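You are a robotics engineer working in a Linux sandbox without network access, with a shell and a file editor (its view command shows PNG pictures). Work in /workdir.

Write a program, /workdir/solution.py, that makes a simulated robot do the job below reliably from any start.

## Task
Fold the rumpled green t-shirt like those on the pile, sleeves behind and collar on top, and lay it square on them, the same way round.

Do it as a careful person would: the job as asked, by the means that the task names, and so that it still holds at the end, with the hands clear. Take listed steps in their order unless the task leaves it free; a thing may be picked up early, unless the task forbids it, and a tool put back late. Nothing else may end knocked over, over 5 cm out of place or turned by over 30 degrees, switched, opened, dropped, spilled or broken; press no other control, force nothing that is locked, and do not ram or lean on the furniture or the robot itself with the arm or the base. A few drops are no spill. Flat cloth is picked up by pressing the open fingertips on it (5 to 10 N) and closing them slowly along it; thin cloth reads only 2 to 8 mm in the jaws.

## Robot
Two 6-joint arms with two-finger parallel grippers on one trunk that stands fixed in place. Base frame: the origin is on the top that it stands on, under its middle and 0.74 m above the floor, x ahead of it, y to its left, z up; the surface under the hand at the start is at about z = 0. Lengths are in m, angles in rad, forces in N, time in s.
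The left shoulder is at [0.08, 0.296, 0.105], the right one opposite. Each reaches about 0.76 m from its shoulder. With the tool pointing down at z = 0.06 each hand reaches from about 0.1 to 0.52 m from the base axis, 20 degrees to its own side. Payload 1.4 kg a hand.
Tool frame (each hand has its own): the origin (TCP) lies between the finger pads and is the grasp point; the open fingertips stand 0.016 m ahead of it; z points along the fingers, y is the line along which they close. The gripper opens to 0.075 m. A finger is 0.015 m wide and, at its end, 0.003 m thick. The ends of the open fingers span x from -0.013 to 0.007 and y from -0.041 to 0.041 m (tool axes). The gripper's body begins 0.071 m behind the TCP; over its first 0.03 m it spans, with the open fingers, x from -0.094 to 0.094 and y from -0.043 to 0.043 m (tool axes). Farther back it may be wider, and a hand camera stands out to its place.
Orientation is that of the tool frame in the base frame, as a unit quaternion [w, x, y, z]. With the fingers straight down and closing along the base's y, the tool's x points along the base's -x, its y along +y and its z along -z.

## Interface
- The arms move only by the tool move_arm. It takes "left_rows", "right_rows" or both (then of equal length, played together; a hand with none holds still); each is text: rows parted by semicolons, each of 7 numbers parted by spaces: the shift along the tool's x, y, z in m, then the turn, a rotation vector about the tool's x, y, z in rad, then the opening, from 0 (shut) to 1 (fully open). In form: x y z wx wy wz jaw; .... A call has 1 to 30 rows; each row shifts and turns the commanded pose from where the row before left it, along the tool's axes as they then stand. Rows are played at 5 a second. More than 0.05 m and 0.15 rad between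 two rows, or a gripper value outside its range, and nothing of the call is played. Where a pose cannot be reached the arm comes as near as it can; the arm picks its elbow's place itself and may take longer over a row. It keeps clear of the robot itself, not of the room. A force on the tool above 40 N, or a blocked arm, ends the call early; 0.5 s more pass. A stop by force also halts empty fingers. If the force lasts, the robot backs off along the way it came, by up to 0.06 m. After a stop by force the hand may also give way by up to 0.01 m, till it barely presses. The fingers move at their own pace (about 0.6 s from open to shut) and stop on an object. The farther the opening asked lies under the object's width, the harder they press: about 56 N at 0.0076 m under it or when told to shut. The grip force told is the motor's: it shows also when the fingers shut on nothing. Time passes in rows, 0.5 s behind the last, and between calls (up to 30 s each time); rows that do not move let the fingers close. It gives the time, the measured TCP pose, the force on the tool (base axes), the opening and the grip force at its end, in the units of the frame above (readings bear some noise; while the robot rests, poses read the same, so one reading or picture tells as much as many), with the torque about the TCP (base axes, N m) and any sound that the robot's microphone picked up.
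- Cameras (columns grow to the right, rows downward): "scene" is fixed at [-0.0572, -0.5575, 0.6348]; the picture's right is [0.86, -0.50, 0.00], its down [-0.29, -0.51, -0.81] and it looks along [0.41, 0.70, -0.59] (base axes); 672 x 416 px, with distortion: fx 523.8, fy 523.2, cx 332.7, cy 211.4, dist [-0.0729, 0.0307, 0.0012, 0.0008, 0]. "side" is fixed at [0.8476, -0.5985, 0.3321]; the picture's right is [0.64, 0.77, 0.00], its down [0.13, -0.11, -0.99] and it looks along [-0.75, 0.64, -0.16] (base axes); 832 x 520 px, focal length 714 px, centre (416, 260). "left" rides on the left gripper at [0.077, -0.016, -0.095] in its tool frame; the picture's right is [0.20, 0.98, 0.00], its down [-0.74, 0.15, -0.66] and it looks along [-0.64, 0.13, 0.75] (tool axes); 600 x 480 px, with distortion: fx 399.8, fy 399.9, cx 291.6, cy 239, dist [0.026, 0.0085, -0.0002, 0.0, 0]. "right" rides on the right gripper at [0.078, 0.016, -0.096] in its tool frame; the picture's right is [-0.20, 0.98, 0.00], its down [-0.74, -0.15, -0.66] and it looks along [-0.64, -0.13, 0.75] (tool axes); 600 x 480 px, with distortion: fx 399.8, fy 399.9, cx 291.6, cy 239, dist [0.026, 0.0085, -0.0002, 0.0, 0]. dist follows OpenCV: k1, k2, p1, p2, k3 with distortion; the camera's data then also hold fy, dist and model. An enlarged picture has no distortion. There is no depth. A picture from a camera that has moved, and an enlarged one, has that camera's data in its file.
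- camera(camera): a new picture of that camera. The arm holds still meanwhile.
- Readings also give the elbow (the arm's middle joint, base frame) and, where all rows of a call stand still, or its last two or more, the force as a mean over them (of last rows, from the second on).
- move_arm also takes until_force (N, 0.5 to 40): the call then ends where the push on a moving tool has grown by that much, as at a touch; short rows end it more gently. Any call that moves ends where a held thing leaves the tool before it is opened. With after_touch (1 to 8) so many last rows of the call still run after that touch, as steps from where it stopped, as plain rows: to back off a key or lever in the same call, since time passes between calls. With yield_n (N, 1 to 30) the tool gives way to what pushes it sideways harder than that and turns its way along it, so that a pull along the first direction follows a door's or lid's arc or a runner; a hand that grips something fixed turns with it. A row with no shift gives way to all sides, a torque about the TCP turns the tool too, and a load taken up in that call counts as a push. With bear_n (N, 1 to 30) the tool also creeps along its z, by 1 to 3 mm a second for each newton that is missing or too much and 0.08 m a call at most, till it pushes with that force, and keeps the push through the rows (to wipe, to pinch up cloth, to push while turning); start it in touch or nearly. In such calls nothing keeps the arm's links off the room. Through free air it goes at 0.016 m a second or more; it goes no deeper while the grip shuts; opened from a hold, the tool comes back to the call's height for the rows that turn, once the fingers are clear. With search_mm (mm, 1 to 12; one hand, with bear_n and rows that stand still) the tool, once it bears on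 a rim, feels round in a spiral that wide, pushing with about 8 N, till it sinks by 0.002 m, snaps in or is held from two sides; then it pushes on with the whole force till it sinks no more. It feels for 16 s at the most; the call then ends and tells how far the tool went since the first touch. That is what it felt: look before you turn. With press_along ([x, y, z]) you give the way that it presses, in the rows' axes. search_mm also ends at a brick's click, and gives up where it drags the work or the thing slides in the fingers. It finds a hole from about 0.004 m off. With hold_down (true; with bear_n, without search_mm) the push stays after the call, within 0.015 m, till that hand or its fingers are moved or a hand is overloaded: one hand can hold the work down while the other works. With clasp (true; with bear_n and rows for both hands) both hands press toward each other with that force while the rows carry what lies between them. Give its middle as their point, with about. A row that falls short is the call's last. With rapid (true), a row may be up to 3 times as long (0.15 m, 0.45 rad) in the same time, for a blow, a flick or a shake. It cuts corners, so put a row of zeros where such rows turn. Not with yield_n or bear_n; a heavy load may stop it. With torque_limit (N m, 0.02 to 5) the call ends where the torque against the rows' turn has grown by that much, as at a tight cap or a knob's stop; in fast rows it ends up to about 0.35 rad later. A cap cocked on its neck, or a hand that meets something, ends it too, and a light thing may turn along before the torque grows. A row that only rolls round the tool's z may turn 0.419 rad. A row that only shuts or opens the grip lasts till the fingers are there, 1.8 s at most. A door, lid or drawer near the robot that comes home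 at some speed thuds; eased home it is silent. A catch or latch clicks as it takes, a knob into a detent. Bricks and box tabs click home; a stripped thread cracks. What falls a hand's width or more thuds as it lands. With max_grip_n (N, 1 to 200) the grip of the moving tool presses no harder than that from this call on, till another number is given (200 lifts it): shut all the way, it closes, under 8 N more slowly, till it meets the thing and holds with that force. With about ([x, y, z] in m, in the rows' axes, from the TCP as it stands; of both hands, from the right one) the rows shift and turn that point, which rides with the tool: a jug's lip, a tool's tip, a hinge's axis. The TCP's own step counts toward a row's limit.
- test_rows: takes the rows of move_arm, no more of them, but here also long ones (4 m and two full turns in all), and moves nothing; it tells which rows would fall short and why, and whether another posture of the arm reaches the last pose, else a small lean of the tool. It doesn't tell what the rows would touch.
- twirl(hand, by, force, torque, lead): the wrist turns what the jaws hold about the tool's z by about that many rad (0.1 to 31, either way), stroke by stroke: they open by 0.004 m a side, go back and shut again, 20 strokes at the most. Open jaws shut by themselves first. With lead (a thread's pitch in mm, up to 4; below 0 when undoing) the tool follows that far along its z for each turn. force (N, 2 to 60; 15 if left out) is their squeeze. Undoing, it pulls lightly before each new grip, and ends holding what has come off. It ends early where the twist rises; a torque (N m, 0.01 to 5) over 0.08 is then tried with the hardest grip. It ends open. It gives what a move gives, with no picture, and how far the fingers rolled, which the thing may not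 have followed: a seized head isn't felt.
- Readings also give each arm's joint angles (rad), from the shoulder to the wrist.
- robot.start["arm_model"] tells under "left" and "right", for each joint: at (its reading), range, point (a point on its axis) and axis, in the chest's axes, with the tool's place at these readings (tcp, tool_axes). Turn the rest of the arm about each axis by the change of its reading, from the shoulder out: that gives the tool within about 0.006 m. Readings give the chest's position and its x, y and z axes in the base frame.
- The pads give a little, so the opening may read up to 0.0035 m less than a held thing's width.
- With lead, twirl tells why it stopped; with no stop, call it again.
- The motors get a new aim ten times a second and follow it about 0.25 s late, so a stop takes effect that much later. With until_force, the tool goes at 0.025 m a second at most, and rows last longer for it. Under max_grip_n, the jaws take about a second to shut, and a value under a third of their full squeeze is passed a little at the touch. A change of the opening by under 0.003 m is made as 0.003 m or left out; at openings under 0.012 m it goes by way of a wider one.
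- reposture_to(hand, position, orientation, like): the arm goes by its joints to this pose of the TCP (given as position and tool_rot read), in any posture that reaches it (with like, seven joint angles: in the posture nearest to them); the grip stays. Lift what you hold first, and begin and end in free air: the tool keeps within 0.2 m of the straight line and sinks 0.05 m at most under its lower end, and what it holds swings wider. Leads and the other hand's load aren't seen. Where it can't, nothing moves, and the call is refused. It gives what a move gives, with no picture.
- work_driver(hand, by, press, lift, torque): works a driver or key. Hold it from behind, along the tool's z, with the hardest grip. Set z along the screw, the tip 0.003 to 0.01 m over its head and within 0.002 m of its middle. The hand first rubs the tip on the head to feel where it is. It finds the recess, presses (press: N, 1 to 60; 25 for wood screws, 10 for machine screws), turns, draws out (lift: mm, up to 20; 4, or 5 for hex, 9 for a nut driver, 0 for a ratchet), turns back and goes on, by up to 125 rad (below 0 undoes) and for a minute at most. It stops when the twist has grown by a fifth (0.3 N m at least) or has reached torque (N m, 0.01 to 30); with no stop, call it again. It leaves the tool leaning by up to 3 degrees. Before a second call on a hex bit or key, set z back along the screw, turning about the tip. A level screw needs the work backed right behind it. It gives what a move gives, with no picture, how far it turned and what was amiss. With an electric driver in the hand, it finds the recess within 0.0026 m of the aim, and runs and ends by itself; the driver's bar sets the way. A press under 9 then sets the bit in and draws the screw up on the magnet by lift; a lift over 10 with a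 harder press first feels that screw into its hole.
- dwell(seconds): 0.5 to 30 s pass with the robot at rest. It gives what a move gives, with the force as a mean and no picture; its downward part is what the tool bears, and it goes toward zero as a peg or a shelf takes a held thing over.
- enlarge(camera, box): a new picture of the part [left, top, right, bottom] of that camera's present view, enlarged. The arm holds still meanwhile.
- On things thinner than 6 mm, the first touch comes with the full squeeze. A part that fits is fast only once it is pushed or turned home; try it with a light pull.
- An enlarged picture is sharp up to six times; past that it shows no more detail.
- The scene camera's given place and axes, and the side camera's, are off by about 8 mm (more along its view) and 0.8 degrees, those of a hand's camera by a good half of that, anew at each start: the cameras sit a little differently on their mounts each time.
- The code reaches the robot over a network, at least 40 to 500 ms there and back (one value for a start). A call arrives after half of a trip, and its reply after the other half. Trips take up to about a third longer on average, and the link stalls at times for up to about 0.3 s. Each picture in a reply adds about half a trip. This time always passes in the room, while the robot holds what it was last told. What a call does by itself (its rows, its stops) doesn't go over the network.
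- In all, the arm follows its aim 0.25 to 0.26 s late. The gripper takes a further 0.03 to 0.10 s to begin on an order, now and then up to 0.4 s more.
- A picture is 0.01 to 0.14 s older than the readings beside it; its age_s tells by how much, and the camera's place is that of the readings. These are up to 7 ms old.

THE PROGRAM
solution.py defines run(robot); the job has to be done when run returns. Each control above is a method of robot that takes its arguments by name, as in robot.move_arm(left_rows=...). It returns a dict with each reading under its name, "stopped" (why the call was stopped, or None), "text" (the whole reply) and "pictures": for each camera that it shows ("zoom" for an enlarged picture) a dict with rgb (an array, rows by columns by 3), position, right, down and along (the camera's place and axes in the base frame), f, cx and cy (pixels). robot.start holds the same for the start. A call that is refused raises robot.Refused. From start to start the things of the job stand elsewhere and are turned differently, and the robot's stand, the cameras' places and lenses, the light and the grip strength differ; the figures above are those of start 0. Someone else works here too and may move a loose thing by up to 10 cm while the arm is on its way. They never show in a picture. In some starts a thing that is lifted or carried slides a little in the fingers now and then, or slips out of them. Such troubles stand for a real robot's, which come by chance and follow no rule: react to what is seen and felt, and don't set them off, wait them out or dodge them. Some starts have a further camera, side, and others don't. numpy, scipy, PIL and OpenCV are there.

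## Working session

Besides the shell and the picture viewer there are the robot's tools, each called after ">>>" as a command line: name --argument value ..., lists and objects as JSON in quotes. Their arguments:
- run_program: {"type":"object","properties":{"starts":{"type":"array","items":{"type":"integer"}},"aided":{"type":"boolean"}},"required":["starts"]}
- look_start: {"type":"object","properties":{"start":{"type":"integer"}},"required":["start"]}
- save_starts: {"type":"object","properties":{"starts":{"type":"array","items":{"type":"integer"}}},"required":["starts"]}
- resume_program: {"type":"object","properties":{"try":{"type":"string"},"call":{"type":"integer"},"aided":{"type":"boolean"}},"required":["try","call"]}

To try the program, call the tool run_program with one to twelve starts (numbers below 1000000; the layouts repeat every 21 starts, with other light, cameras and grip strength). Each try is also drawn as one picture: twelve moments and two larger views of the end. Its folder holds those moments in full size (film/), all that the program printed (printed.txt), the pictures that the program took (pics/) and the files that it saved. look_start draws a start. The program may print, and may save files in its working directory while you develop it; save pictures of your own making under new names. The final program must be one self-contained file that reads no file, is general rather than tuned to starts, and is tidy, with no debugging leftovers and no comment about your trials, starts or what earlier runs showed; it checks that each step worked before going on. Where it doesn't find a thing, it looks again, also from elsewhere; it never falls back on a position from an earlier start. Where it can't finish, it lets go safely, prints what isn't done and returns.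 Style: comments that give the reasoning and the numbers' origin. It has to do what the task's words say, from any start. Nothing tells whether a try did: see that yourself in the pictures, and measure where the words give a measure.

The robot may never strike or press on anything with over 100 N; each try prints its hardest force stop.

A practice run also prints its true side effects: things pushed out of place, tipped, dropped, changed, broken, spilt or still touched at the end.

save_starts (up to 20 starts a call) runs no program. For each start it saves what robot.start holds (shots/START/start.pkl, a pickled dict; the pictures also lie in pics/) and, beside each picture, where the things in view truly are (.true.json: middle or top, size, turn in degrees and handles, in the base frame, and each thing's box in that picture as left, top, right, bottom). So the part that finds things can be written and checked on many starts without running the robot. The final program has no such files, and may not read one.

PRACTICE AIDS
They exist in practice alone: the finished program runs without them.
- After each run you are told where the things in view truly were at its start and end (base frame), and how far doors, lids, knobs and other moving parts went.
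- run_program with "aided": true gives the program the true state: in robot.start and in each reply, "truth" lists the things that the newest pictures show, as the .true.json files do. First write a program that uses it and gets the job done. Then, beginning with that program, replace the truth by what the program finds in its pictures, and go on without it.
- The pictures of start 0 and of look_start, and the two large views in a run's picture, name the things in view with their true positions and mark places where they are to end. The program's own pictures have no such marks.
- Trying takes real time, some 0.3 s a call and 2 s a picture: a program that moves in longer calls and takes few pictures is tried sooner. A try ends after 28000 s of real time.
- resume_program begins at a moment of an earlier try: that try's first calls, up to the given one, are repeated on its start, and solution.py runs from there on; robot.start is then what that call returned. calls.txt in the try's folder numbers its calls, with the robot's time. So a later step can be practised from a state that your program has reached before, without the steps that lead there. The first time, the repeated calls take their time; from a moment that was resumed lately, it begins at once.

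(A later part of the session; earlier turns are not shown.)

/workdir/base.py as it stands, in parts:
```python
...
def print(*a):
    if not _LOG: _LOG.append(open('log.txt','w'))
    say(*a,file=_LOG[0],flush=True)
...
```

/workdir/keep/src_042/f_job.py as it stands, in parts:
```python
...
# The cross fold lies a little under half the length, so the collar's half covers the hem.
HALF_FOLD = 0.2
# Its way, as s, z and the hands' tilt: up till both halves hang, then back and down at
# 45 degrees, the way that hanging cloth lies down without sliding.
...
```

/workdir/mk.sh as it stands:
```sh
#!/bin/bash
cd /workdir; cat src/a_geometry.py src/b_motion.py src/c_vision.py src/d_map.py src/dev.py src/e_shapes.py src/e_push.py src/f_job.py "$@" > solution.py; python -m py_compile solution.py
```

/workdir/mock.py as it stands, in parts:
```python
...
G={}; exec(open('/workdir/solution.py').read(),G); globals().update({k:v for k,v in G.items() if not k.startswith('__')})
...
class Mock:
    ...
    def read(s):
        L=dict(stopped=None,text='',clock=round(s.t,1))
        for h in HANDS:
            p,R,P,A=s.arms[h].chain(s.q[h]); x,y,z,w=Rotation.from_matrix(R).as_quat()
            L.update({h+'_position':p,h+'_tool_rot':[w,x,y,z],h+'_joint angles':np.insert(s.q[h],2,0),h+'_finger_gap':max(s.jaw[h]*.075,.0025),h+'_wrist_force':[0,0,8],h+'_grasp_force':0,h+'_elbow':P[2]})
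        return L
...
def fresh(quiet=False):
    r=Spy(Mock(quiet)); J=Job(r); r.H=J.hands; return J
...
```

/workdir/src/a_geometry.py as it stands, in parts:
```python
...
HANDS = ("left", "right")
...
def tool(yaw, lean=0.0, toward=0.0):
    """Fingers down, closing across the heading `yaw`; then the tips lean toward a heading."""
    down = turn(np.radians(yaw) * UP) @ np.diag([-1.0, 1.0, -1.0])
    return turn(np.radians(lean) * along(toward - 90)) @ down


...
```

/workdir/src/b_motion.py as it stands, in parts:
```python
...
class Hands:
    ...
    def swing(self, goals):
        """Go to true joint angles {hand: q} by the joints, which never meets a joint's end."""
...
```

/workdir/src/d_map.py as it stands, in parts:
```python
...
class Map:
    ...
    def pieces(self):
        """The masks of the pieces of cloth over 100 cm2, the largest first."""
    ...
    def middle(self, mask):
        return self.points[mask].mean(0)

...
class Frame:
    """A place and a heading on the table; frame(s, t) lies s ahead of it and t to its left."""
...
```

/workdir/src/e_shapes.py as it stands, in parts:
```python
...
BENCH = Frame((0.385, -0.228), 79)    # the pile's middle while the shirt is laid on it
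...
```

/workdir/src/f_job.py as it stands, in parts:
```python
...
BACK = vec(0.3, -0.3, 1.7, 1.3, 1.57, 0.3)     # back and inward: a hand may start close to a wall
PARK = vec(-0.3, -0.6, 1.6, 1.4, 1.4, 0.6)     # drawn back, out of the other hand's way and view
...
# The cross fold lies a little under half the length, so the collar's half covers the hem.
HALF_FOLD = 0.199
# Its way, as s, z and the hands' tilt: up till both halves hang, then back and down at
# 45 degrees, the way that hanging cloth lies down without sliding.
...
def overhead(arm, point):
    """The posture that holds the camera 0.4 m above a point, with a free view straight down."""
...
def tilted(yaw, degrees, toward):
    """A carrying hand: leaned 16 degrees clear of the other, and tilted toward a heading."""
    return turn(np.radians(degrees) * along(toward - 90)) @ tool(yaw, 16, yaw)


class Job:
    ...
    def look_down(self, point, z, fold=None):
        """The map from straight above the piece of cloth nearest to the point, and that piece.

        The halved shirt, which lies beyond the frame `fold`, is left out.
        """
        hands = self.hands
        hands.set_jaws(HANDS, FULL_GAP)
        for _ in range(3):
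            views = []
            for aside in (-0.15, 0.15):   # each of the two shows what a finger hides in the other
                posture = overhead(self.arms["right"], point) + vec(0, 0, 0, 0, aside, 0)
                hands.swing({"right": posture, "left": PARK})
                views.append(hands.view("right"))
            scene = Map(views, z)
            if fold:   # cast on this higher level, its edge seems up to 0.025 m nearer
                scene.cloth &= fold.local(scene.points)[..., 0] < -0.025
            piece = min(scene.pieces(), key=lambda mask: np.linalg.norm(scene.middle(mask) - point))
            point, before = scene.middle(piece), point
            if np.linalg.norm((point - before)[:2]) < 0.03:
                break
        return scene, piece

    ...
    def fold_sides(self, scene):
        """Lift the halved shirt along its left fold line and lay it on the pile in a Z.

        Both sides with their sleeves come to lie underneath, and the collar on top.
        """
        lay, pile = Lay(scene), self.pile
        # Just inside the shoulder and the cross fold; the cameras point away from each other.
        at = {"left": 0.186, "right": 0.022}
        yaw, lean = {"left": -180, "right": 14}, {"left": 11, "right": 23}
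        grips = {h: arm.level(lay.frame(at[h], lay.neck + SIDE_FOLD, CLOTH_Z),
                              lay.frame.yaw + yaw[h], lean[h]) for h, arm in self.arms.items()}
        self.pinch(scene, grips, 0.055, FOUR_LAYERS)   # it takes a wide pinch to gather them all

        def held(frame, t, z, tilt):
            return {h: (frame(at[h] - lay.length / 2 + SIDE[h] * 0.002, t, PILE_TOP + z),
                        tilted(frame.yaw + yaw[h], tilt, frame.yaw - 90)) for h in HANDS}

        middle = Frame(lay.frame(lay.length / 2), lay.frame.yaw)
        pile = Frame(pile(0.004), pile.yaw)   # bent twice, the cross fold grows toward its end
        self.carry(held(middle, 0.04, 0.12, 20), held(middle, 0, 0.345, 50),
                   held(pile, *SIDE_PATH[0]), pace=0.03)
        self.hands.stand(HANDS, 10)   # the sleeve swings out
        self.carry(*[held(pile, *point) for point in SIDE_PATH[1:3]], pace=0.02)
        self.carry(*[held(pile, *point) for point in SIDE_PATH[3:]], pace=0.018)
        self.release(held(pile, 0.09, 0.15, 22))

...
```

View /workdir/v/a.png

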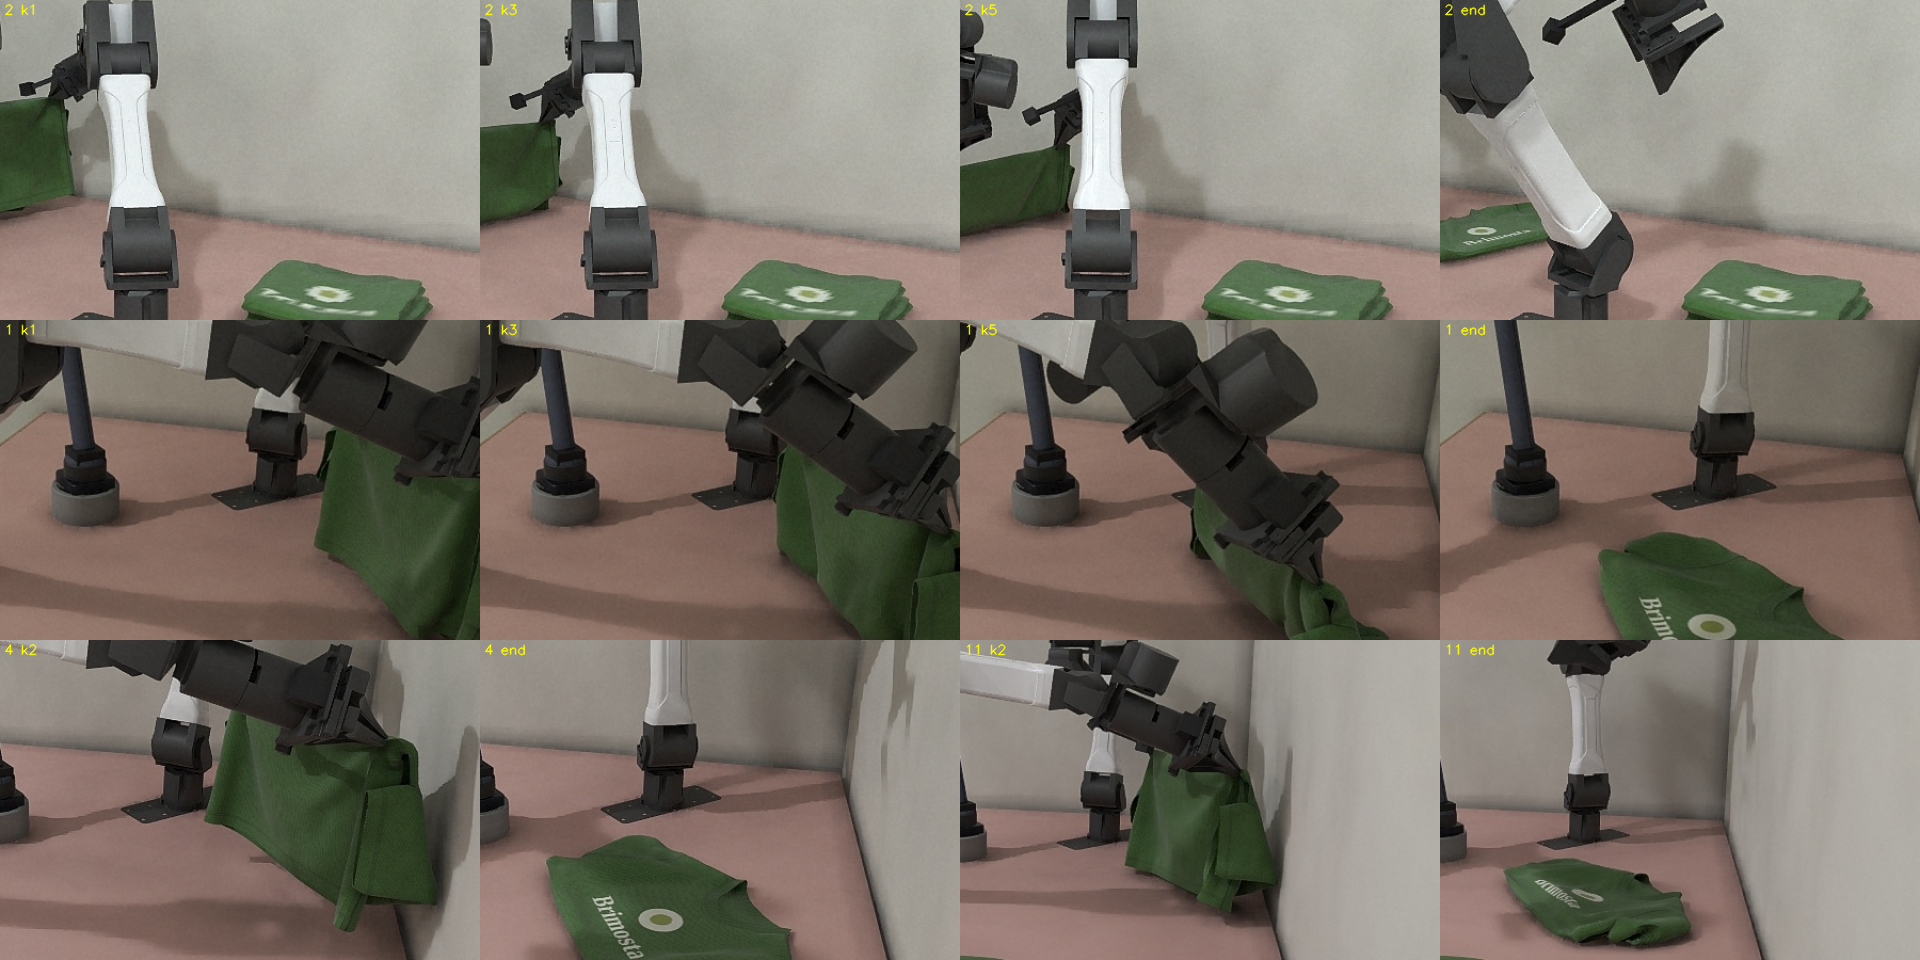

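```bash
cd /workdir && python - <<'EOF'
def sub(f, a, b):
    s=open(f).read(); assert s.count(a)==1,(f,a,s.count(a)); open(f,'w').write(s.replace(a,b))
J='src/f_job.py'
sub(J,'HALF_FOLD = 0.199\n','HALF_FOLD = 0.2\n')
sub(J,'''            piece = min(scene.pieces(), key=lambda mask: np.linalg.norm(scene.middle(mask) - point))
''','''            piece = min(scene.pieces(), key=lambda mask: np.linalg.norm(scene.middle(mask) - point))
            # Where the white lettering reaches an edge, it leaves a slot 0.02 m wide in the green.
            piece = ndimage.binary_fill_holes(ndimage.binary_closing(piece, iterations=10))
''')
sub(J,'''        at = {"left": 0.186, "right": 0.022}
        yaw, lean = {"left": -180, "right": 14}, {"left": 11, "right": 23}
''','''        at = {"left": AT, "right": 0.022}
        yaw, lean = {"left": YL, "right": YR}, {"left": LL, "right": LR}
''')
sub(J,'tool(yaw, 16, yaw)','tool(yaw, LC, yaw)')
EOF
./mk.sh; cat > t38.py <<'EOF'
from mock import *
import sys
class FL:
    def __init__(s,scene): s.frame,s.length,s.neck=scene.frame,0.229,scene.neck
class Sc:
    def differs(s,*a): return False
G['Lay']=FL; G['Map']=lambda v:None; G['log']=lambda *a:None; G['FOUR_LAYERS']=0.001
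for P in eval(sys.argv[1]):
    G.update(dict(zip(('AT','YL','YR','LL','LR','LC'),P))); W={}
    for o,yaw,neck,pile in (((0.345,-0.028),75,0,BENCH),((0.335,-0.02),78,0.02,Frame((0.378,-0.22),86)),((0.35,-0.04),72,-0.02,Frame((0.395,-0.235),72))):
        J=fresh(True); H=J.hands; H.view=lambda h:None; H.swing({h:BACK for h in HANDS}); H.swing({h:PARK for h in HANDS}); H.robot.r.worst={}
        H.swing({'right':overhead(J.arms['right'],pile.origin)}); sc=Sc(); sc.frame=Frame(o,yaw); sc.neck=neck; J.pile=pile
        J.fold_sides(sc)
        for k,v in H.robot.r.worst.items(): W[k]=min(W.get(k,(9,'')),v)
    print(P,{k:(round(v[0]*1e3),v[1]) for k,v in W.items() if k not in('jump','w0','s0')})
EOF
python t38.py "[(.186,-180,14,11,23,16),(.168,-180,14,11,23,16),(.168,-180,14,16,26,21),(.144,-180,14,16,26,21),(.168,-170,22,11,23,16),(.168,-170,22,16,26,21),(.144,-170,22,16,26,21),(.144,-180,14,22,30,28)]"
```

```text
(0.186, -180, 14, 11, 23, 16) {'ik': (0, 'l'), 'elbow': (763, 'l'), 'arms': (35, 'body/body'), 'w45': (38, 'lcam'), 's45': (110, 'lelbow'), 'table': (31, 'rfinger'), 'mast': (76, 'lfore'), 'self': (41, 'r')}
(0.168, -180, 14, 11, 23, 16) {'ik': (0, 'l'), 'elbow': (717, 'l'), 'arms': (18, 'body/body'), 'w45': (54, 'lcam'), 's45': (109, 'lelbow'), 'table': (31, 'rfinger'), 'mast': (72, 'lfore'), 'self': (41, 'r')}
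(0.168, -180, 14, 16, 26, 21) {'ik': (0, 'l'), 'elbow': (835, 'l'), 'arms': (34, 'body/body'), 'w45': (45, 'lcam'), 's45': (109, 'lelbow'), 'table': (30, 'rfinger'), 'mast': (77, 'lfore'), 'self': (43, 'r')}
(0.144, -180, 14, 16, 26, 21) {'ik': (0, 'l'), 'elbow': (768, 'l'), 'arms': (10, 'body/body'), 'w45': (66, 'lcam'), 's45': (109, 'lelbow'), 'table': (30, 'rfinger'), 'mast': (73, 'lfore'), 'self': (43, 'r')}
(0.168, -170, 22, 11, 23, 16) {'ik': (0, 'l'), 'elbow': (622, 'l'), 'arms': (17, 'body/body'), 'w45': (67, 'lcam'), 's45': (109, 'lelbow'), 'table': (31, 'rfinger'), 'mast': (73, 'lfore'), 'self': (37, 'r')}
(0.168, -170, 22, 16, 26, 21) {'ik': (0, 'l'), 'elbow': (727, 'l'), 'arms': (34, 'body/body'), 'w45': (55, 'lcam'), 's45': (109, 'lelbow'), 'table': (30, 'rfinger'), 'mast': (76, 'lfore'), 'self': (42, 'r')}
(0.144, -170, 22, 16, 26, 21) {'ik': (0, 'l'), 'elbow': (645, 'l'), 'arms': (14, 'body/body'), 'w45': (76, 'lcam'), 's45': (108, 'lelbow'), 'table': (30, 'rfinger'), 'mast': (72, 'lfore'), 'self': (42, 'r')}
(0.144, -180, 14, 22, 30, 28) {'ik': (0, 'l'), 'elbow': (876, 'l'), 'arms': (30, 'body/body'), 'w45': (51, 'lcam'), 's45': (109, 'lelbow'), 'table': (28, 'rfinger'), 'mast': (80, 'lfore'), 'self': (45, 'r')}
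```

```bash
cd /workdir; cat variants.json; cat src/f_job.py
```

```text
{"all": {}, "0": {"NAME": "A", "PARTS": [[0.03, [0.1, 0.15, 15], [0.25, 0.22, 52]], "p", [0.022, [0.2, 0.19, 48]], "p", [0.022, [0.11, 0.135, 40]], "p", [0.022, [0.008, 0.016, 28]]]}, "3": {"NAME": "B", "PARTS": [[0.03, [0.1, 0.15, 15], [0.25, 0.255, 52]], 8, "p", [0.022, [0.25, 0.22, 52], [0.2, 0.19, 48], [0.11, 0.135, 40], [0.008, 0.016, 28]]]}, "6": {"NAME": "C", "PARTS": [[0.03, [0.1, 0.15, 15], [0.25, 0.255, 52]], 8, [0.022, [0.25, 0.205, 52], [0.13, 0.175, 42], [0.008, 0.016, 28]]]}, "9": {"NAME": "D", "PARTS": [[0.03, [0.1, 0.15, 15], [0.25, 0.24, 52]], [0.03, [0.25, 0.2, 52], [0.13, 0.17, 42], [0.2, 0.22, 48], [0.25, 0.22, 52]], "p", [0.022, [0.2, 0.19, 48], [0.11, 0.135, 40], [0.008, 0.016, 28]]]}, "1": {"NAME": "A", "PARTS": [[0.03, [0.1, 0.15, 15], [0.25, 0.22, 52]], "p", [0.022, [0.2, 0.19, 48]], "p", [0.022, [0.11, 0.135, 40]], "p", [0.022, [0.008, 0.016, 28]]]}, "4": {"NAME": "B", "PARTS": [[0.03, [0.1, 0.15, 15], [0.25, 0.255, 52]], 8, "p", [0.022, [0.25, 0.22, 52], [0.2, 0.19, 48], [0.11, 0.135, 40], [0.008, 0.016, 28]]]}, "7": {"NAME": "C", "PARTS": [[0.03, [0.1, 0.15, 15], [0.25, 0.255, 52]], 8, [0.022, [0.25, 0.205, 52], [0.13, 0.175, 42], [0.008, 0.016, 28]]]}, "10": {"NAME": "D", "PARTS": [[0.03, [0.1, 0.15, 15], [0.25, 0.24, 52]], [0.03, [0.25, 0.2, 52], [0.13, 0.17, 42], [0.2, 0.22, 48], [0.25, 0.22, 52]], "p", [0.022, [0.2, 0.19, 48], [0.11, 0.135, 40], [0.008, 0.016, 28]]]}, "2": {"NAME": "A", "PARTS": [[0.03, [0.1, 0.15, 15], [0.25, 0.22, 52]], "p", [0.022, [0.2, 0.19, 48]], "p", [0.022, [0.11, 0.135, 40]], "p", [0.022, [0.008, 0.016, 28]]]}, "5": {"NAME": "B", "PARTS": [[0.03, [0.1, 0.15, 15], [0.25, 0.255, 52]], 8, "p", [0.022, [0.25, 0.22, 52], [0.2, 0.19, 48], [0.11,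 0.135, 40], [0.008, 0.016, 28]]]}, "8": {"NAME": "C", "PARTS": [[0.03, [0.1, 0.15, 15], [0.25, 0.255, 52]], 8, [0.022, [0.25, 0.205, 52], [0.13, 0.175, 42], [0.008, 0.016, 28]]]}, "11": {"NAME": "D", "PARTS": [[0.03, [0.1, 0.15, 15], [0.25, 0.24, 52]], [0.03, [0.25, 0.2, 52], [0.13, 0.17, 42], [0.2, 0.22, 48], [0.25, 0.22, 52]], "p", [0.022, [0.2, 0.19, 48], [0.11, 0.135, 40], [0.008, 0.016, 28]]]}}

# ---------------------------------------------------------------- the job

# Postures, as joint angles; they serve both arms, whose joints are mirrored.
BACK = vec(0.3, -0.3, 1.7, 1.3, 1.57, 0.3)     # back and inward: a hand may start close to a wall
PARK = vec(-0.3, -0.6, 1.6, 1.4, 1.4, 0.6)     # drawn back, out of the other hand's way and view
NEAR = vec(0.1, -0.8, 1.75, 1.44, 0.8, 1.9)    # these two show the arm's half of the table
FAR = vec(0.35, -0.1, 1.15, 1.44, 0.95, 1.9)
# A joint's offset shows only if the joint turns between views, so these differ in all joints.
SURVEY_POSTURES = [NEAR, vec(0.22, -0.4, 1.42, 1.44, 0.85, 1.95),
                   vec(0.8, -0.4, 1.76, 1.45, 1.2, 0.6), vec(1.2, 0.1, 1.25, 1.44, 2.3, -1.95)]
# These are like the poses that pinch: the left hand's fingertips, yaw and lean.
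SURVEY_POSES = [((0.3, 0.17, 0.135), -90, 0), ((0.22, 0.05, 0.135), -10, 0),
                ((0.33, 0.1, 0.09), -100, 10)]

# A pinched layer is doubled and reads 0.0014 m in the jaws; squeezed together, two read 0.0018 m
# or more and four 0.0036 m or more.
LEAST_HELD = 0.0012
TWO_LAYERS, FOUR_LAYERS = 0.0016, 0.0033

# The cross fold lies a little under half the length, so the collar's half covers the hem.
HALF_FOLD = 0.2
# Its way, as s, z and the hands' tilt: up till both halves hang, then back and down at
# 45 degrees, the way that hanging cloth lies down without sliding.
HALF_PATH = [(0.10, 0.15, 15), (0.25, 0.22, 52), (0.20, 0.19, 48), (0.11, 0.135, 40),
             (0.008, 0.016, 28)]
# The side folds bulge by 0.006 m, so they are made that far inside the pile's edges.
SIDE_FOLD = 0.088
# Their way over the pile, as t, height and tilt: the right sleeve touches down and is laid out
# to the right; with the pile's width still hanging, the hands turn back and lay that over it.
SIDE_PATH = [(0.07, 0.35, 52), (0.07, 0.310, 50), (-0.072, 0.167, 35), (-0.012, 0.143, 30),
             (0.037, 0.074, 35), (0.074, 0.022, 42)]


def overhead(arm, point):
    """The posture that holds the camera 0.4 m above a point, with a free view straight down."""
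    # With these wrist angles the camera stands 0.128 m aside of the arm's plane and 0.34 m out,
    # and the 0.264 m upper arm tilts to carry it nearer or farther.
    out = (point - arm.foot)[:2]
    aside = np.arcsin(min(0.128 / np.linalg.norm(out), 0.8))
    tilt = np.arcsin(np.clip((np.linalg.norm(out) * np.cos(aside) - 0.34) / 0.264, -0.7, 0.6))
    swivel = np.radians(heading(out)) * arm.axes[0, 2] - aside
    return vec(swivel, tilt, 1.31 - tilt, 1.45, 1.15, 1.95)


def tilted(yaw, degrees, toward):
    """A carrying hand: leaned 16 degrees clear of the other, and tilted toward a heading."""
    return turn(np.radians(degrees) * along(toward - 90)) @ tool(yaw, LC, yaw)


class Job:
    def __init__(self, robot):
        self.hands = Hands(robot)
        self.arms = self.hands.arms
        self.home = self.pile = None   # where the pile belongs, and where it was last seen

    # ------------------------------------------------------------ looking

    def survey(self):
        """Look at the table from many postures, and calibrate the arms on the cloth's outline."""
        hands = self.hands
        hands.swing({h: BACK for h in HANDS})
        for _ in range(3):
            shots = {h: [] for h in HANDS}
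            hands.swing({h: PARK for h in HANDS})
            for h in HANDS:
                for posture in SURVEY_POSTURES:
                    hands.swing({h: posture})
                    shots[h].append(hands.picture(h))
                for (x, y, z), yaw, lean in SURVEY_POSES:
                    yaw *= SIDE[h]
                    hands.swing_to({h: (vec(x, SIDE[h] * y, z), tool(yaw, lean, yaw))})
                    shots[h].append(hands.picture(h))
                hands.swing({h: PARK})
                self.arms[h].in_picture = own_hand([picture for _, picture in shots[h]])
            views = [View(self.arms[h], *shot) for h in HANDS for shot in shots[h]]
            confirmed = calibrate(views)
            log("confirmed", confirmed.round(2)) #DEV
            # The views disagree if something was moved meanwhile.
            if np.percentile(confirmed, 15) > 0.45:
                return Map(views)
        raise Trouble("the cameras' views do not agree")

    def look(self):
        """A map of the table between the arms."""
        hands, views = self.hands, []
        hands.set_jaws(HANDS, FULL_GAP)
        for h, other in (HANDS[::-1], HANDS):
            for posture in (NEAR, FAR):
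                hands.swing({h: posture, other: PARK})
                views.append(hands.view(h))
        return Map(views)

    def look_down(self, point, z, fold=None):
        """The map from straight above the piece of cloth nearest to the point, and that piece.

        The halved shirt, which lies beyond the frame `fold`, is left out.
        """
        hands = self.hands
        hands.set_jaws(HANDS, FULL_GAP)
        for _ in range(3):
            views = []
            for aside in (-0.15, 0.15):   # each of the two shows what a finger hides in the other
                posture = overhead(self.arms["right"], point) + vec(0, 0, 0, 0, aside, 0)
                hands.swing({"right": posture, "left": PARK})
                views.append(hands.view("right"))
            scene = Map(views, z)
            if fold:   # cast on this higher level, its edge seems up to 0.025 m nearer
                scene.cloth &= fold.local(scene.points)[..., 0] < -0.025
            piece = min(scene.pieces(), key=lambda mask: np.linalg.norm(scene.middle(mask) - point))
            # Where the white lettering reaches an edge, it leaves a slot 0.02 m wide in the green.
            piece = ndimage.binary_fill_holes(ndimage.binary_closing(piece, iterations=10))
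            point, before = scene.middle(piece), point
            if np.linalg.norm((point - before)[:2]) < 0.03:
                break
        return scene, piece

    def find_pile(self, guesses, fold):
        """Find the bare pile: at the guesses, or else all round the right arm."""
        around = [self.arms["right"].foot + 0.38 * along(yaw) for yaw in (0, -35, -70)]
        for guess in guesses + around:
            try:
                scene, piece = self.look_down(guess, PILE_TOP - 0.004, fold)   # edges are rounded
            except Trouble:
                continue
            frame, length, width = find_rectangle(scene.outline(piece))
            printed = print_of(scene, piece)
            log("pile", frame.origin.round(3), round(frame.yaw), round(length, 3), round(width, 3), len(printed)); draw(self.hands, scene, 'pile', [], [box(frame, length, width)]) #DEV
            if abs(length - PILE_LENGTH) < 0.045 > abs(width - PILE_WIDTH) and len(printed) > 30:
                # The print lies on the half away from the collar.
                yaw = wrap(frame.yaw + 180 * (frame.local(printed)[:, 0].mean() > 0))
                self.pile = Frame(frame.origin + NECKLINE / 2 * along(yaw), yaw)
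                return
        raise Trouble("the pile cannot be found")

    def find_stack(self):
        """Find the pile with the shirt on it, turned about as expected; returns map and piece."""
        guess = self.pile
        scene, piece = self.look_down(guess.origin, PILE_TOP + 0.008)
        frame, length, width = find_rectangle(scene.outline(piece), guess.yaw)
        self.pile = Frame(frame(NECKLINE / 2), frame.yaw)
        log("stack", (self.pile.origin[:2] * 1e3).round(), round(frame.yaw), round(length, 3), round(width, 3), self.hands.robot.pl); draw(self.hands, scene, 'stack', [], [box(guess)]) #DEV
        return scene, piece

    # ------------------------------------------------------------ handling cloth

    def pinch(self, scene, grips, opening, thickness):
        """Pick up the cloth at grips {hand: (point, axes)}, where the map shows it.

        A hand that has less than the thickness tries again; the third time, any hold will do.
        """
        hands = self.hands
        hands.swing_to(raised(grips, 0.10))
        if any(scene.differs(Map([hands.view(h)]), grips[h][0]) for h in HANDS):
            raise Trouble("the shirt has been moved")
        empty = dict(grips)
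        for force, enough in ((8, thickness), (10, thickness), (10, LEAST_HELD)):
            hands.set_jaws(empty, opening)
            above = raised(empty, 0.018)
            hands.move(above)
            hands.settle(above)
            for h, (point, axes) in empty.items():
                hands.press(h, point[2], force)
                drift = (hands.pose(h)[0] - point) * [1, 1, 0]
                if np.linalg.norm(drift) > 0.007:   # the soft joints stray alike a second time
                    hands.rise([h], 0.03)
                    hands.move({h: (above[h][0] - drift, axes)})
                    hands.press(h, point[2], force)
            log('   pinch miss', {h: ((hands.pose(h)[0] - grips[h][0]) * 1e3).round() for h in empty}) #DEV
            # Under a set force the jaws shut slowly, which gathers the cloth, and hold evenly.
            hands.set_jaws(empty, 0)
            hands.stand(empty, max_grip_n=25)
            log('shut', *[hands.gap(h) for h in HANDS]) #DEV
            hands.set_jaws([h for h in empty if hands.gap(h) < enough], opening)
            # Pressing has left the command below the table; this takes it back before the lift.
            hands.rise(empty, 0.035)
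            log('gaps', *[hands.gap(h) for h in HANDS]) #DEV
            empty = {h: grips[h] for h in empty if hands.jaw[h] > 0 or hands.gap(h) < enough}
            if not empty:
                return
        raise Trouble("the fingers did not get hold of the cloth")

    def carry(self, *waypoints, pace):
        self.hands.move(*waypoints, pace=pace)
        if min(self.hands.gap(h) for h in HANDS) < LEAST_HELD:
            raise Trouble("the cloth slipped out of the fingers")

    def release(self, then):
        """Open a little, draw the fingers out along their length, and go on to the poses `then`."""
        hands = self.hands
        hands.set_jaws(HANDS, 0.022)
        hands.stand(HANDS)
        poses = {h: hands.pose(h) for h in HANDS}
        hands.move({h: (tip - 0.04 * axes[:, 2], axes) for h, (tip, axes) in poses.items()},
                   then, pace=0.025)

    def spread(self, scene):
        """Hang the shirt by its shoulders, so that it falls smooth, and lay it out, hem first."""
        shoulders = find_shoulders(scene)
        facing = heading(shoulders["left"] - shoulders["right"]) - 90
        yaws, grips = {}, {}
        for h, arm in self.arms.items():
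            # The hands are turned 45 degrees to each other's side, which keeps their bodies apart.
            # Far out they have to face along their arms, and close in they turn the camera aside.
            out = shoulders[h] - arm.foot
            usual = np.clip(facing - SIDE[h] * 45, -90, 33 if h == "left" else 120)
            for aside in (0, 15, -15, 30, -30, 45, -45, 60):
                yaws[h] = heading(out) if np.linalg.norm(out) > 0.5 else usual + aside
                grips[h] = arm.level(shoulders[h], yaws[h], 15)
                if not arm.cramped(*grips[h]):
                    break
        self.pinch(scene, grips, 0.03, TWO_LAYERS)

        def held(middle, z, yaw, left_most):
            """The hands turn with the shirt, as far as their wrists and cameras let them."""
            poses = {}
            for h in HANDS:
                tip = Frame(middle, yaw)(0, GRIP_T[h], z)
                own = np.clip(yaws[h] + yaw - facing, -90, left_most if h == "left" else 120)
                poses[h] = tip, tool(own, 15, heading(tip - self.arms[h].foot))
            return poses

        # Up to where the hem hangs free, and round to the start of the lay. The left camera
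        # clears the robot's mast there at a yaw of -58 degrees, and its own arm elsewhere at 33.
        middle = (shoulders["left"] + shoulders["right"] + vec(0.66, 0, 0)) / 4
        spin = FLAT.yaw - facing
        self.carry(raised(grips, 0.08), held(middle, 0.28, facing, 33),
                   held((0.35, -0.03), 0.45, facing + 0.15 * spin, -58), pace=0.045)
        self.carry(held((0.32, -0.13), 0.44, facing + 0.66 * spin, -58),
                   held(FLAT.origin, 0.425, FLAT.yaw, -58), pace=0.03)
        self.hands.stand(HANDS, 10)   # two swings of the hem, which has to land quietly
        end = GRIP_S + 0.008          # the little extra draws the cloth taut
        self.carry(*[held(FLAT(end * share), 0.39 - 0.375 * share, FLAT.yaw,
                          np.interp(share, [0.25, 1], [-58, 33]))
                     for share in np.linspace(0, 1, 5)], pace=0.035)
        self.release(held(FLAT(end - 0.02), 0.12, FLAT.yaw, 33))

    def halve(self, scene):
        """Lift the shirt across its middle and lay it so that the hem's half trails underneath."""
        lay = Lay(scene)
        t = HALF_WIDTH - 0.028   # both fingers have to be on the cloth
        # The jaws close along the shirt, so that what they gather runs along the fold.
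        yaw = {"left": -108, "right": -78}
        grips = {h: arm.level(lay.frame(HALF_FOLD, SIDE[h] * t), lay.frame.yaw + yaw[h], 24)
                 for h, arm in self.arms.items()}
        self.pinch(scene, grips, 0.03, TWO_LAYERS)

        def held(s, z, tilt):   # 3 mm wider each side, for a taut and straight fold
            return {h: (HALVED(s, SIDE[h] * (t + 0.003), z),
                        tilted(HALVED.yaw + yaw[h], tilt, HALVED.yaw)) for h in HANDS}

        self.carry(*[held(*point) for point in HALF_PATH[:2]], pace=0.03)
        self.carry(*[held(*point) for point in HALF_PATH[2:]], pace=0.022)
        self.release(held(0.04, 0.12, 15))

    def fold_sides(self, scene):
        """Lift the halved shirt along its left fold line and lay it on the pile in a Z.

        Both sides with their sleeves come to lie underneath, and the collar on top.
        """
        lay, pile = Lay(scene), self.pile
        # Just inside the shoulder and the cross fold; the cameras point away from each other.
        at = {"left": AT, "right": 0.022}
        yaw, lean = {"left": YL, "right": YR}, {"left": LL, "right": LR}
        grips = {h: arm.level(lay.frame(at[h], lay.neck + SIDE_FOLD, CLOTH_Z),
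                              lay.frame.yaw + yaw[h], lean[h]) for h, arm in self.arms.items()}
        self.pinch(scene, grips, 0.055, FOUR_LAYERS)   # it takes a wide pinch to gather them all

        def held(frame, t, z, tilt):
            return {h: (frame(at[h] - lay.length / 2 + SIDE[h] * 0.002, t, PILE_TOP + z),
                        tilted(frame.yaw + yaw[h], tilt, frame.yaw - 90)) for h in HANDS}

        middle = Frame(lay.frame(lay.length / 2), lay.frame.yaw)
        pile = Frame(pile(0.004), pile.yaw)   # bent twice, the cross fold grows toward its end
        self.carry(held(middle, 0.04, 0.12, 20), held(middle, 0, 0.345, 50),
                   held(pile, *SIDE_PATH[0]), pace=0.03)
        self.hands.stand(HANDS, 10)   # the sleeve swings out
        self.carry(*[held(pile, *point) for point in SIDE_PATH[1:3]], pace=0.02)
        self.carry(*[held(pile, *point) for point in SIDE_PATH[3:]], pace=0.018)
        self.release(held(pile, 0.09, 0.15, 22))

    def pat(self):
        """Pat the folds down with the open fingers, line by line, the springy edges twice."""
        way, lines = [], (-0.065, 0.065, 0, -0.075, -0.045, 0.075, 0.045)
        for t, s in product(lines, (-0.06, -0.025, 0.045)):   # the cross fold's end is the thicker
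            way += [{"right": self.arms["right"].level(self.pile(s, t, PILE_TOP + z),
                                                       self.pile.yaw - 90, 10)}
                    for z in (0.07, 0.008, 0.008, 0.07)]   # twelve layers are 0.012 m thick
        self.hands.set_jaws(["right"], FULL_GAP)
        self.hands.swing({"left": PARK})
        self.hands.swing_to(raised(way[0], 0.05))
        self.hands.move(*way, pace=0.03)
        self.hands.rise(["right"], 0.06)

    # ------------------------------------------------------------ moving the pile

    def slide(self, goal):
        """Slide the bare pile, with the right hand's open fingertips pressing on its middle."""
        hands, pile, foot = self.hands, self.pile, self.arms["right"].foot
        way, spin = goal.origin - pile.origin, wrap(goal.yaw - pile.yaw)
        out = heading(pile.origin + goal.origin - 2 * foot)
        if np.linalg.norm(way) > 0.06:
            stops = [way + 0.025 * along(heading(way))]   # the dragging arm trails by this much
        else:
            # Two fingertips turn the pile only while it slides, a degree in 5 mm, and a little
            # less than the hand turns. So on the spot it is rubbed to and fro.
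            spin = 1.2 * spin + np.clip(2 * spin, -8, 8)
            stroke = np.clip(0.0025 * abs(spin), 0.04, 0.08)
            stops = [way - stroke * along(out), way + 0.012 * along(out)]
        nearest = min(np.linalg.norm(pile.origin - foot), np.linalg.norm(goal.origin - foot))
        axes = tool(out - spin / 2, np.interp(nearest, [0.27, 0.36], [0, 18]), out - spin / 2)
        top = {"right": (pile(0, 0, PILE_TOP), axes)}
        hands.swing_to(raised(top, 0.09))
        hands.move(raised(top, 0.02))
        hands.settle(raised(top, 0.02))
        tip = hands.press("right", PILE_TOP, 8)
        turns = np.radians(spin) * np.arange(1, len(stops) + 1) / len(stops)
        self.pile = goal
        hands.move(*[{"right": (tip + stop, turn(angle * UP) @ axes)}
                     for stop, angle in zip(stops, turns)], pace=0.016, **hands.bearing("right", 8))
        hands.rise(["right"], 0.09)

    def push(self, push):
        """Push the loaded pile from the side, since pressing on top would rumple the shirt."""
        hands, start = self.hands, (self.pile.place, self.pile.yaw)
        way = [{"right": (vec(tip.real, tip.imag, 0), tool(yaw, push.lean, yaw))}
               for tip, yaw in push.way(*start, 0.025)]
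        hands.swing_to(raised(way[0], 0.14))
        hands.move(raised(way[0], 0.025))
        # The fingertips have to stay low enough to meet the pile's lower piece, which is 0.021 m
        # thick. So their height is taken from a touch on the table, and set anew at each step.
        table = hands.press("right", 0, 4)[2]
        hands.rise(["right"], 0.015)
        place, yaw = push.moved(*start, push.length)
        self.pile = Frame((place.real, place.imag), yaw)
        heights = [] #DEV
        for pose in way[1:]:
            hands.move(raised(pose, table + push.clearance), pace=0.014)
            heights.append(round((hands.pose('right')[0][2] - table) * 1e3)) #DEV
        log('  table', round(table * 1e3), heights) #DEV
        tip, axes = hands.pose("right")
        clear = {"right": (tip - 0.03 * along(yaw + push.facing) + 0.015 * UP, axes)}
        hands.move(clear, raised(clear, 0.11))

    # ------------------------------------------------------------ the whole job

    def let_go(self):
        """Lower what the hands may hold, open them and draw them back."""
        hands = self.hands
        poses = {h: hands.pose(h) for h in HANDS}
        holding = [h for h in HANDS if hands.jaw[h] == 0 and hands.gap(h) > LEAST_HELD]
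        if holding:
            hands.move({h: (np.minimum(tip, vec(1, 1, 0.1)), axes)
                        for h, (tip, axes) in poses.items() if h in holding})
        hands.set_jaws(HANDS, FULL_GAP)
        hands.stand(HANDS)
        low = [h for h in HANDS if hands.pose(h)[0][2] < 0.15]
        if low:
            hands.rise(low, 0.1)
        hands.swing({h: PARK for h in HANDS})

    def attempt(self, step, *arguments):
        """Whether the step went through; if not, the hands are free again."""
        try:
            step(*arguments)
            return True
        except Trouble as trouble:
            print("A step has to be done again:", trouble)
            self.let_go()
            return False

    def lay_flat(self, scene):
        """Spread the shirt until a fresh look finds it flat; later goes may be less perfect."""
        for allowed in (1, 1.3, 1.7, 3):
            self.attempt(self.spread, scene)
            scene = self.look()
            draw(self.hands, scene, 'spread') #DEV
            if flat_fault(scene) < allowed:
                return scene
        raise Trouble("it will not lie smooth")

    def lay_halved(self, scene):
        """Halve the shirt; if a fresh look finds fault with that, spread it and begin again."""
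        for allowed in (1, 1.2, 2):
            if flat_fault(scene) > 1.3:
                scene = self.lay_flat(scene)
            self.attempt(self.halve, scene)
            scene = self.look()
            draw(self.hands, scene, 'halve') #DEV
            if allowed == 1 and REDO: half_fault(scene); continue #DEV
            if half_fault(scene) < allowed:
                return scene
        raise Trouble("it will not lie neatly halved")

    def fetch_pile(self, guesses, fold):
        """Bring the pile within the left hand's reach, for the lay takes both hands."""
        self.find_pile(guesses, fold)
        self.home = self.home or self.pile
        for _ in range(4):
            if self.pile.near(BENCH, 0.015, 8):
                return
            self.attempt(self.slide, BENCH)
            self.find_pile([self.pile.origin], fold)
            log('fetched', (self.pile.origin[:2] * 1e3).round(), round(self.pile.yaw), self.hands.robot.pl) #DEV
        if not self.pile.near(BENCH, 0.03, 12):
            raise Trouble("the pile did not slide to where both hands reach it")

    def fold(self):
        """Spread the shirt, halve it, and fold its sides under while laying it on the pile."""
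        scene = self.survey()
        guesses = [scene.middle(piece) for piece in scene.pieces()[1:]]
        log(self.hands.robot.pl) #DEV
        scene = self.lay_halved(scene)
        for _ in range(3):
            self.fetch_pile(guesses, Lay(scene).frame)
            save_state(self, pile=self.pile, home=self.home) #DEV
            if self.attempt(self.fold_sides, scene):
                break
            scene, guesses = self.look(), [self.pile.origin]
            if half_fault(scene) > 2:
                raise Trouble("it came undone on its way to the pile")
        else:
            raise Trouble("it could not be laid on the pile")
        self.pat()
        self.check_stack()

    def check_stack(self):
        """See that the shirt lies face up and the right way round, within the pile's edges."""
        pile = self.pile
        scene, piece = self.find_stack()
        s, t, _ = pile.local(scene.outline(piece)).T
        printed = pile.local(print_of(scene, piece))
        say('over', *[round(x * 1e3) for x in (s.min(), s.max(), t.min(), t.max())], len(printed), (printed.mean(0) * 1e3).round()) #DEV
        inspect(self, pile, 'pat') #DEV
        save_state(self, pile=self.pile, home=self.home) #DEV
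        # 0.025 m are allowed, and the raised top looks up to 0.01 m larger than it is.
        if np.abs(s).max() > PILE_LENGTH / 2 + 0.035 or np.abs(t).max() > PILE_WIDTH / 2 + 0.035:
            raise Trouble("it overhangs the pile")
        if len(printed) < 30 or printed[:, 0].mean() > 0:
            raise Trouble("its print does not show where the pile's did")

    def return_pile(self):
        """Push the pile back to where it stood, with a look after each push."""
        if self.home is None:
            return
        route = Route(self.arms["right"], self.home, self.pile)
        for _ in range(10):
            push = route.next_push(self.pile)
            if push is None:
                break
            self.attempt(self.push, push)
            self.find_stack()
        log('home', (self.home.origin[:2] * 1e3).round(), round(self.home.yaw)); inspect(self, self.pile, 'home') #DEV
        if not self.pile.near(self.home, 0.04, 24):
            raise Trouble("no push brings it nearer")


def run(robot):
    job = Job(robot)
    for step, undone in ((job.fold, "the shirt is not folded neatly on the pile"),
                         (job.let_go, "the hands are not clear"),
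                         (job.return_pile, "the pile is not back in its place"),
                         (job.let_go, "the hands are not clear")):
        try:
            step()
        except Exception as trouble:   # whatever went wrong, the rest still has to be tidied up
            print(f"Not done: {undone}: {trouble}")
            import traceback; log(traceback.format_exc()) #DEV
```

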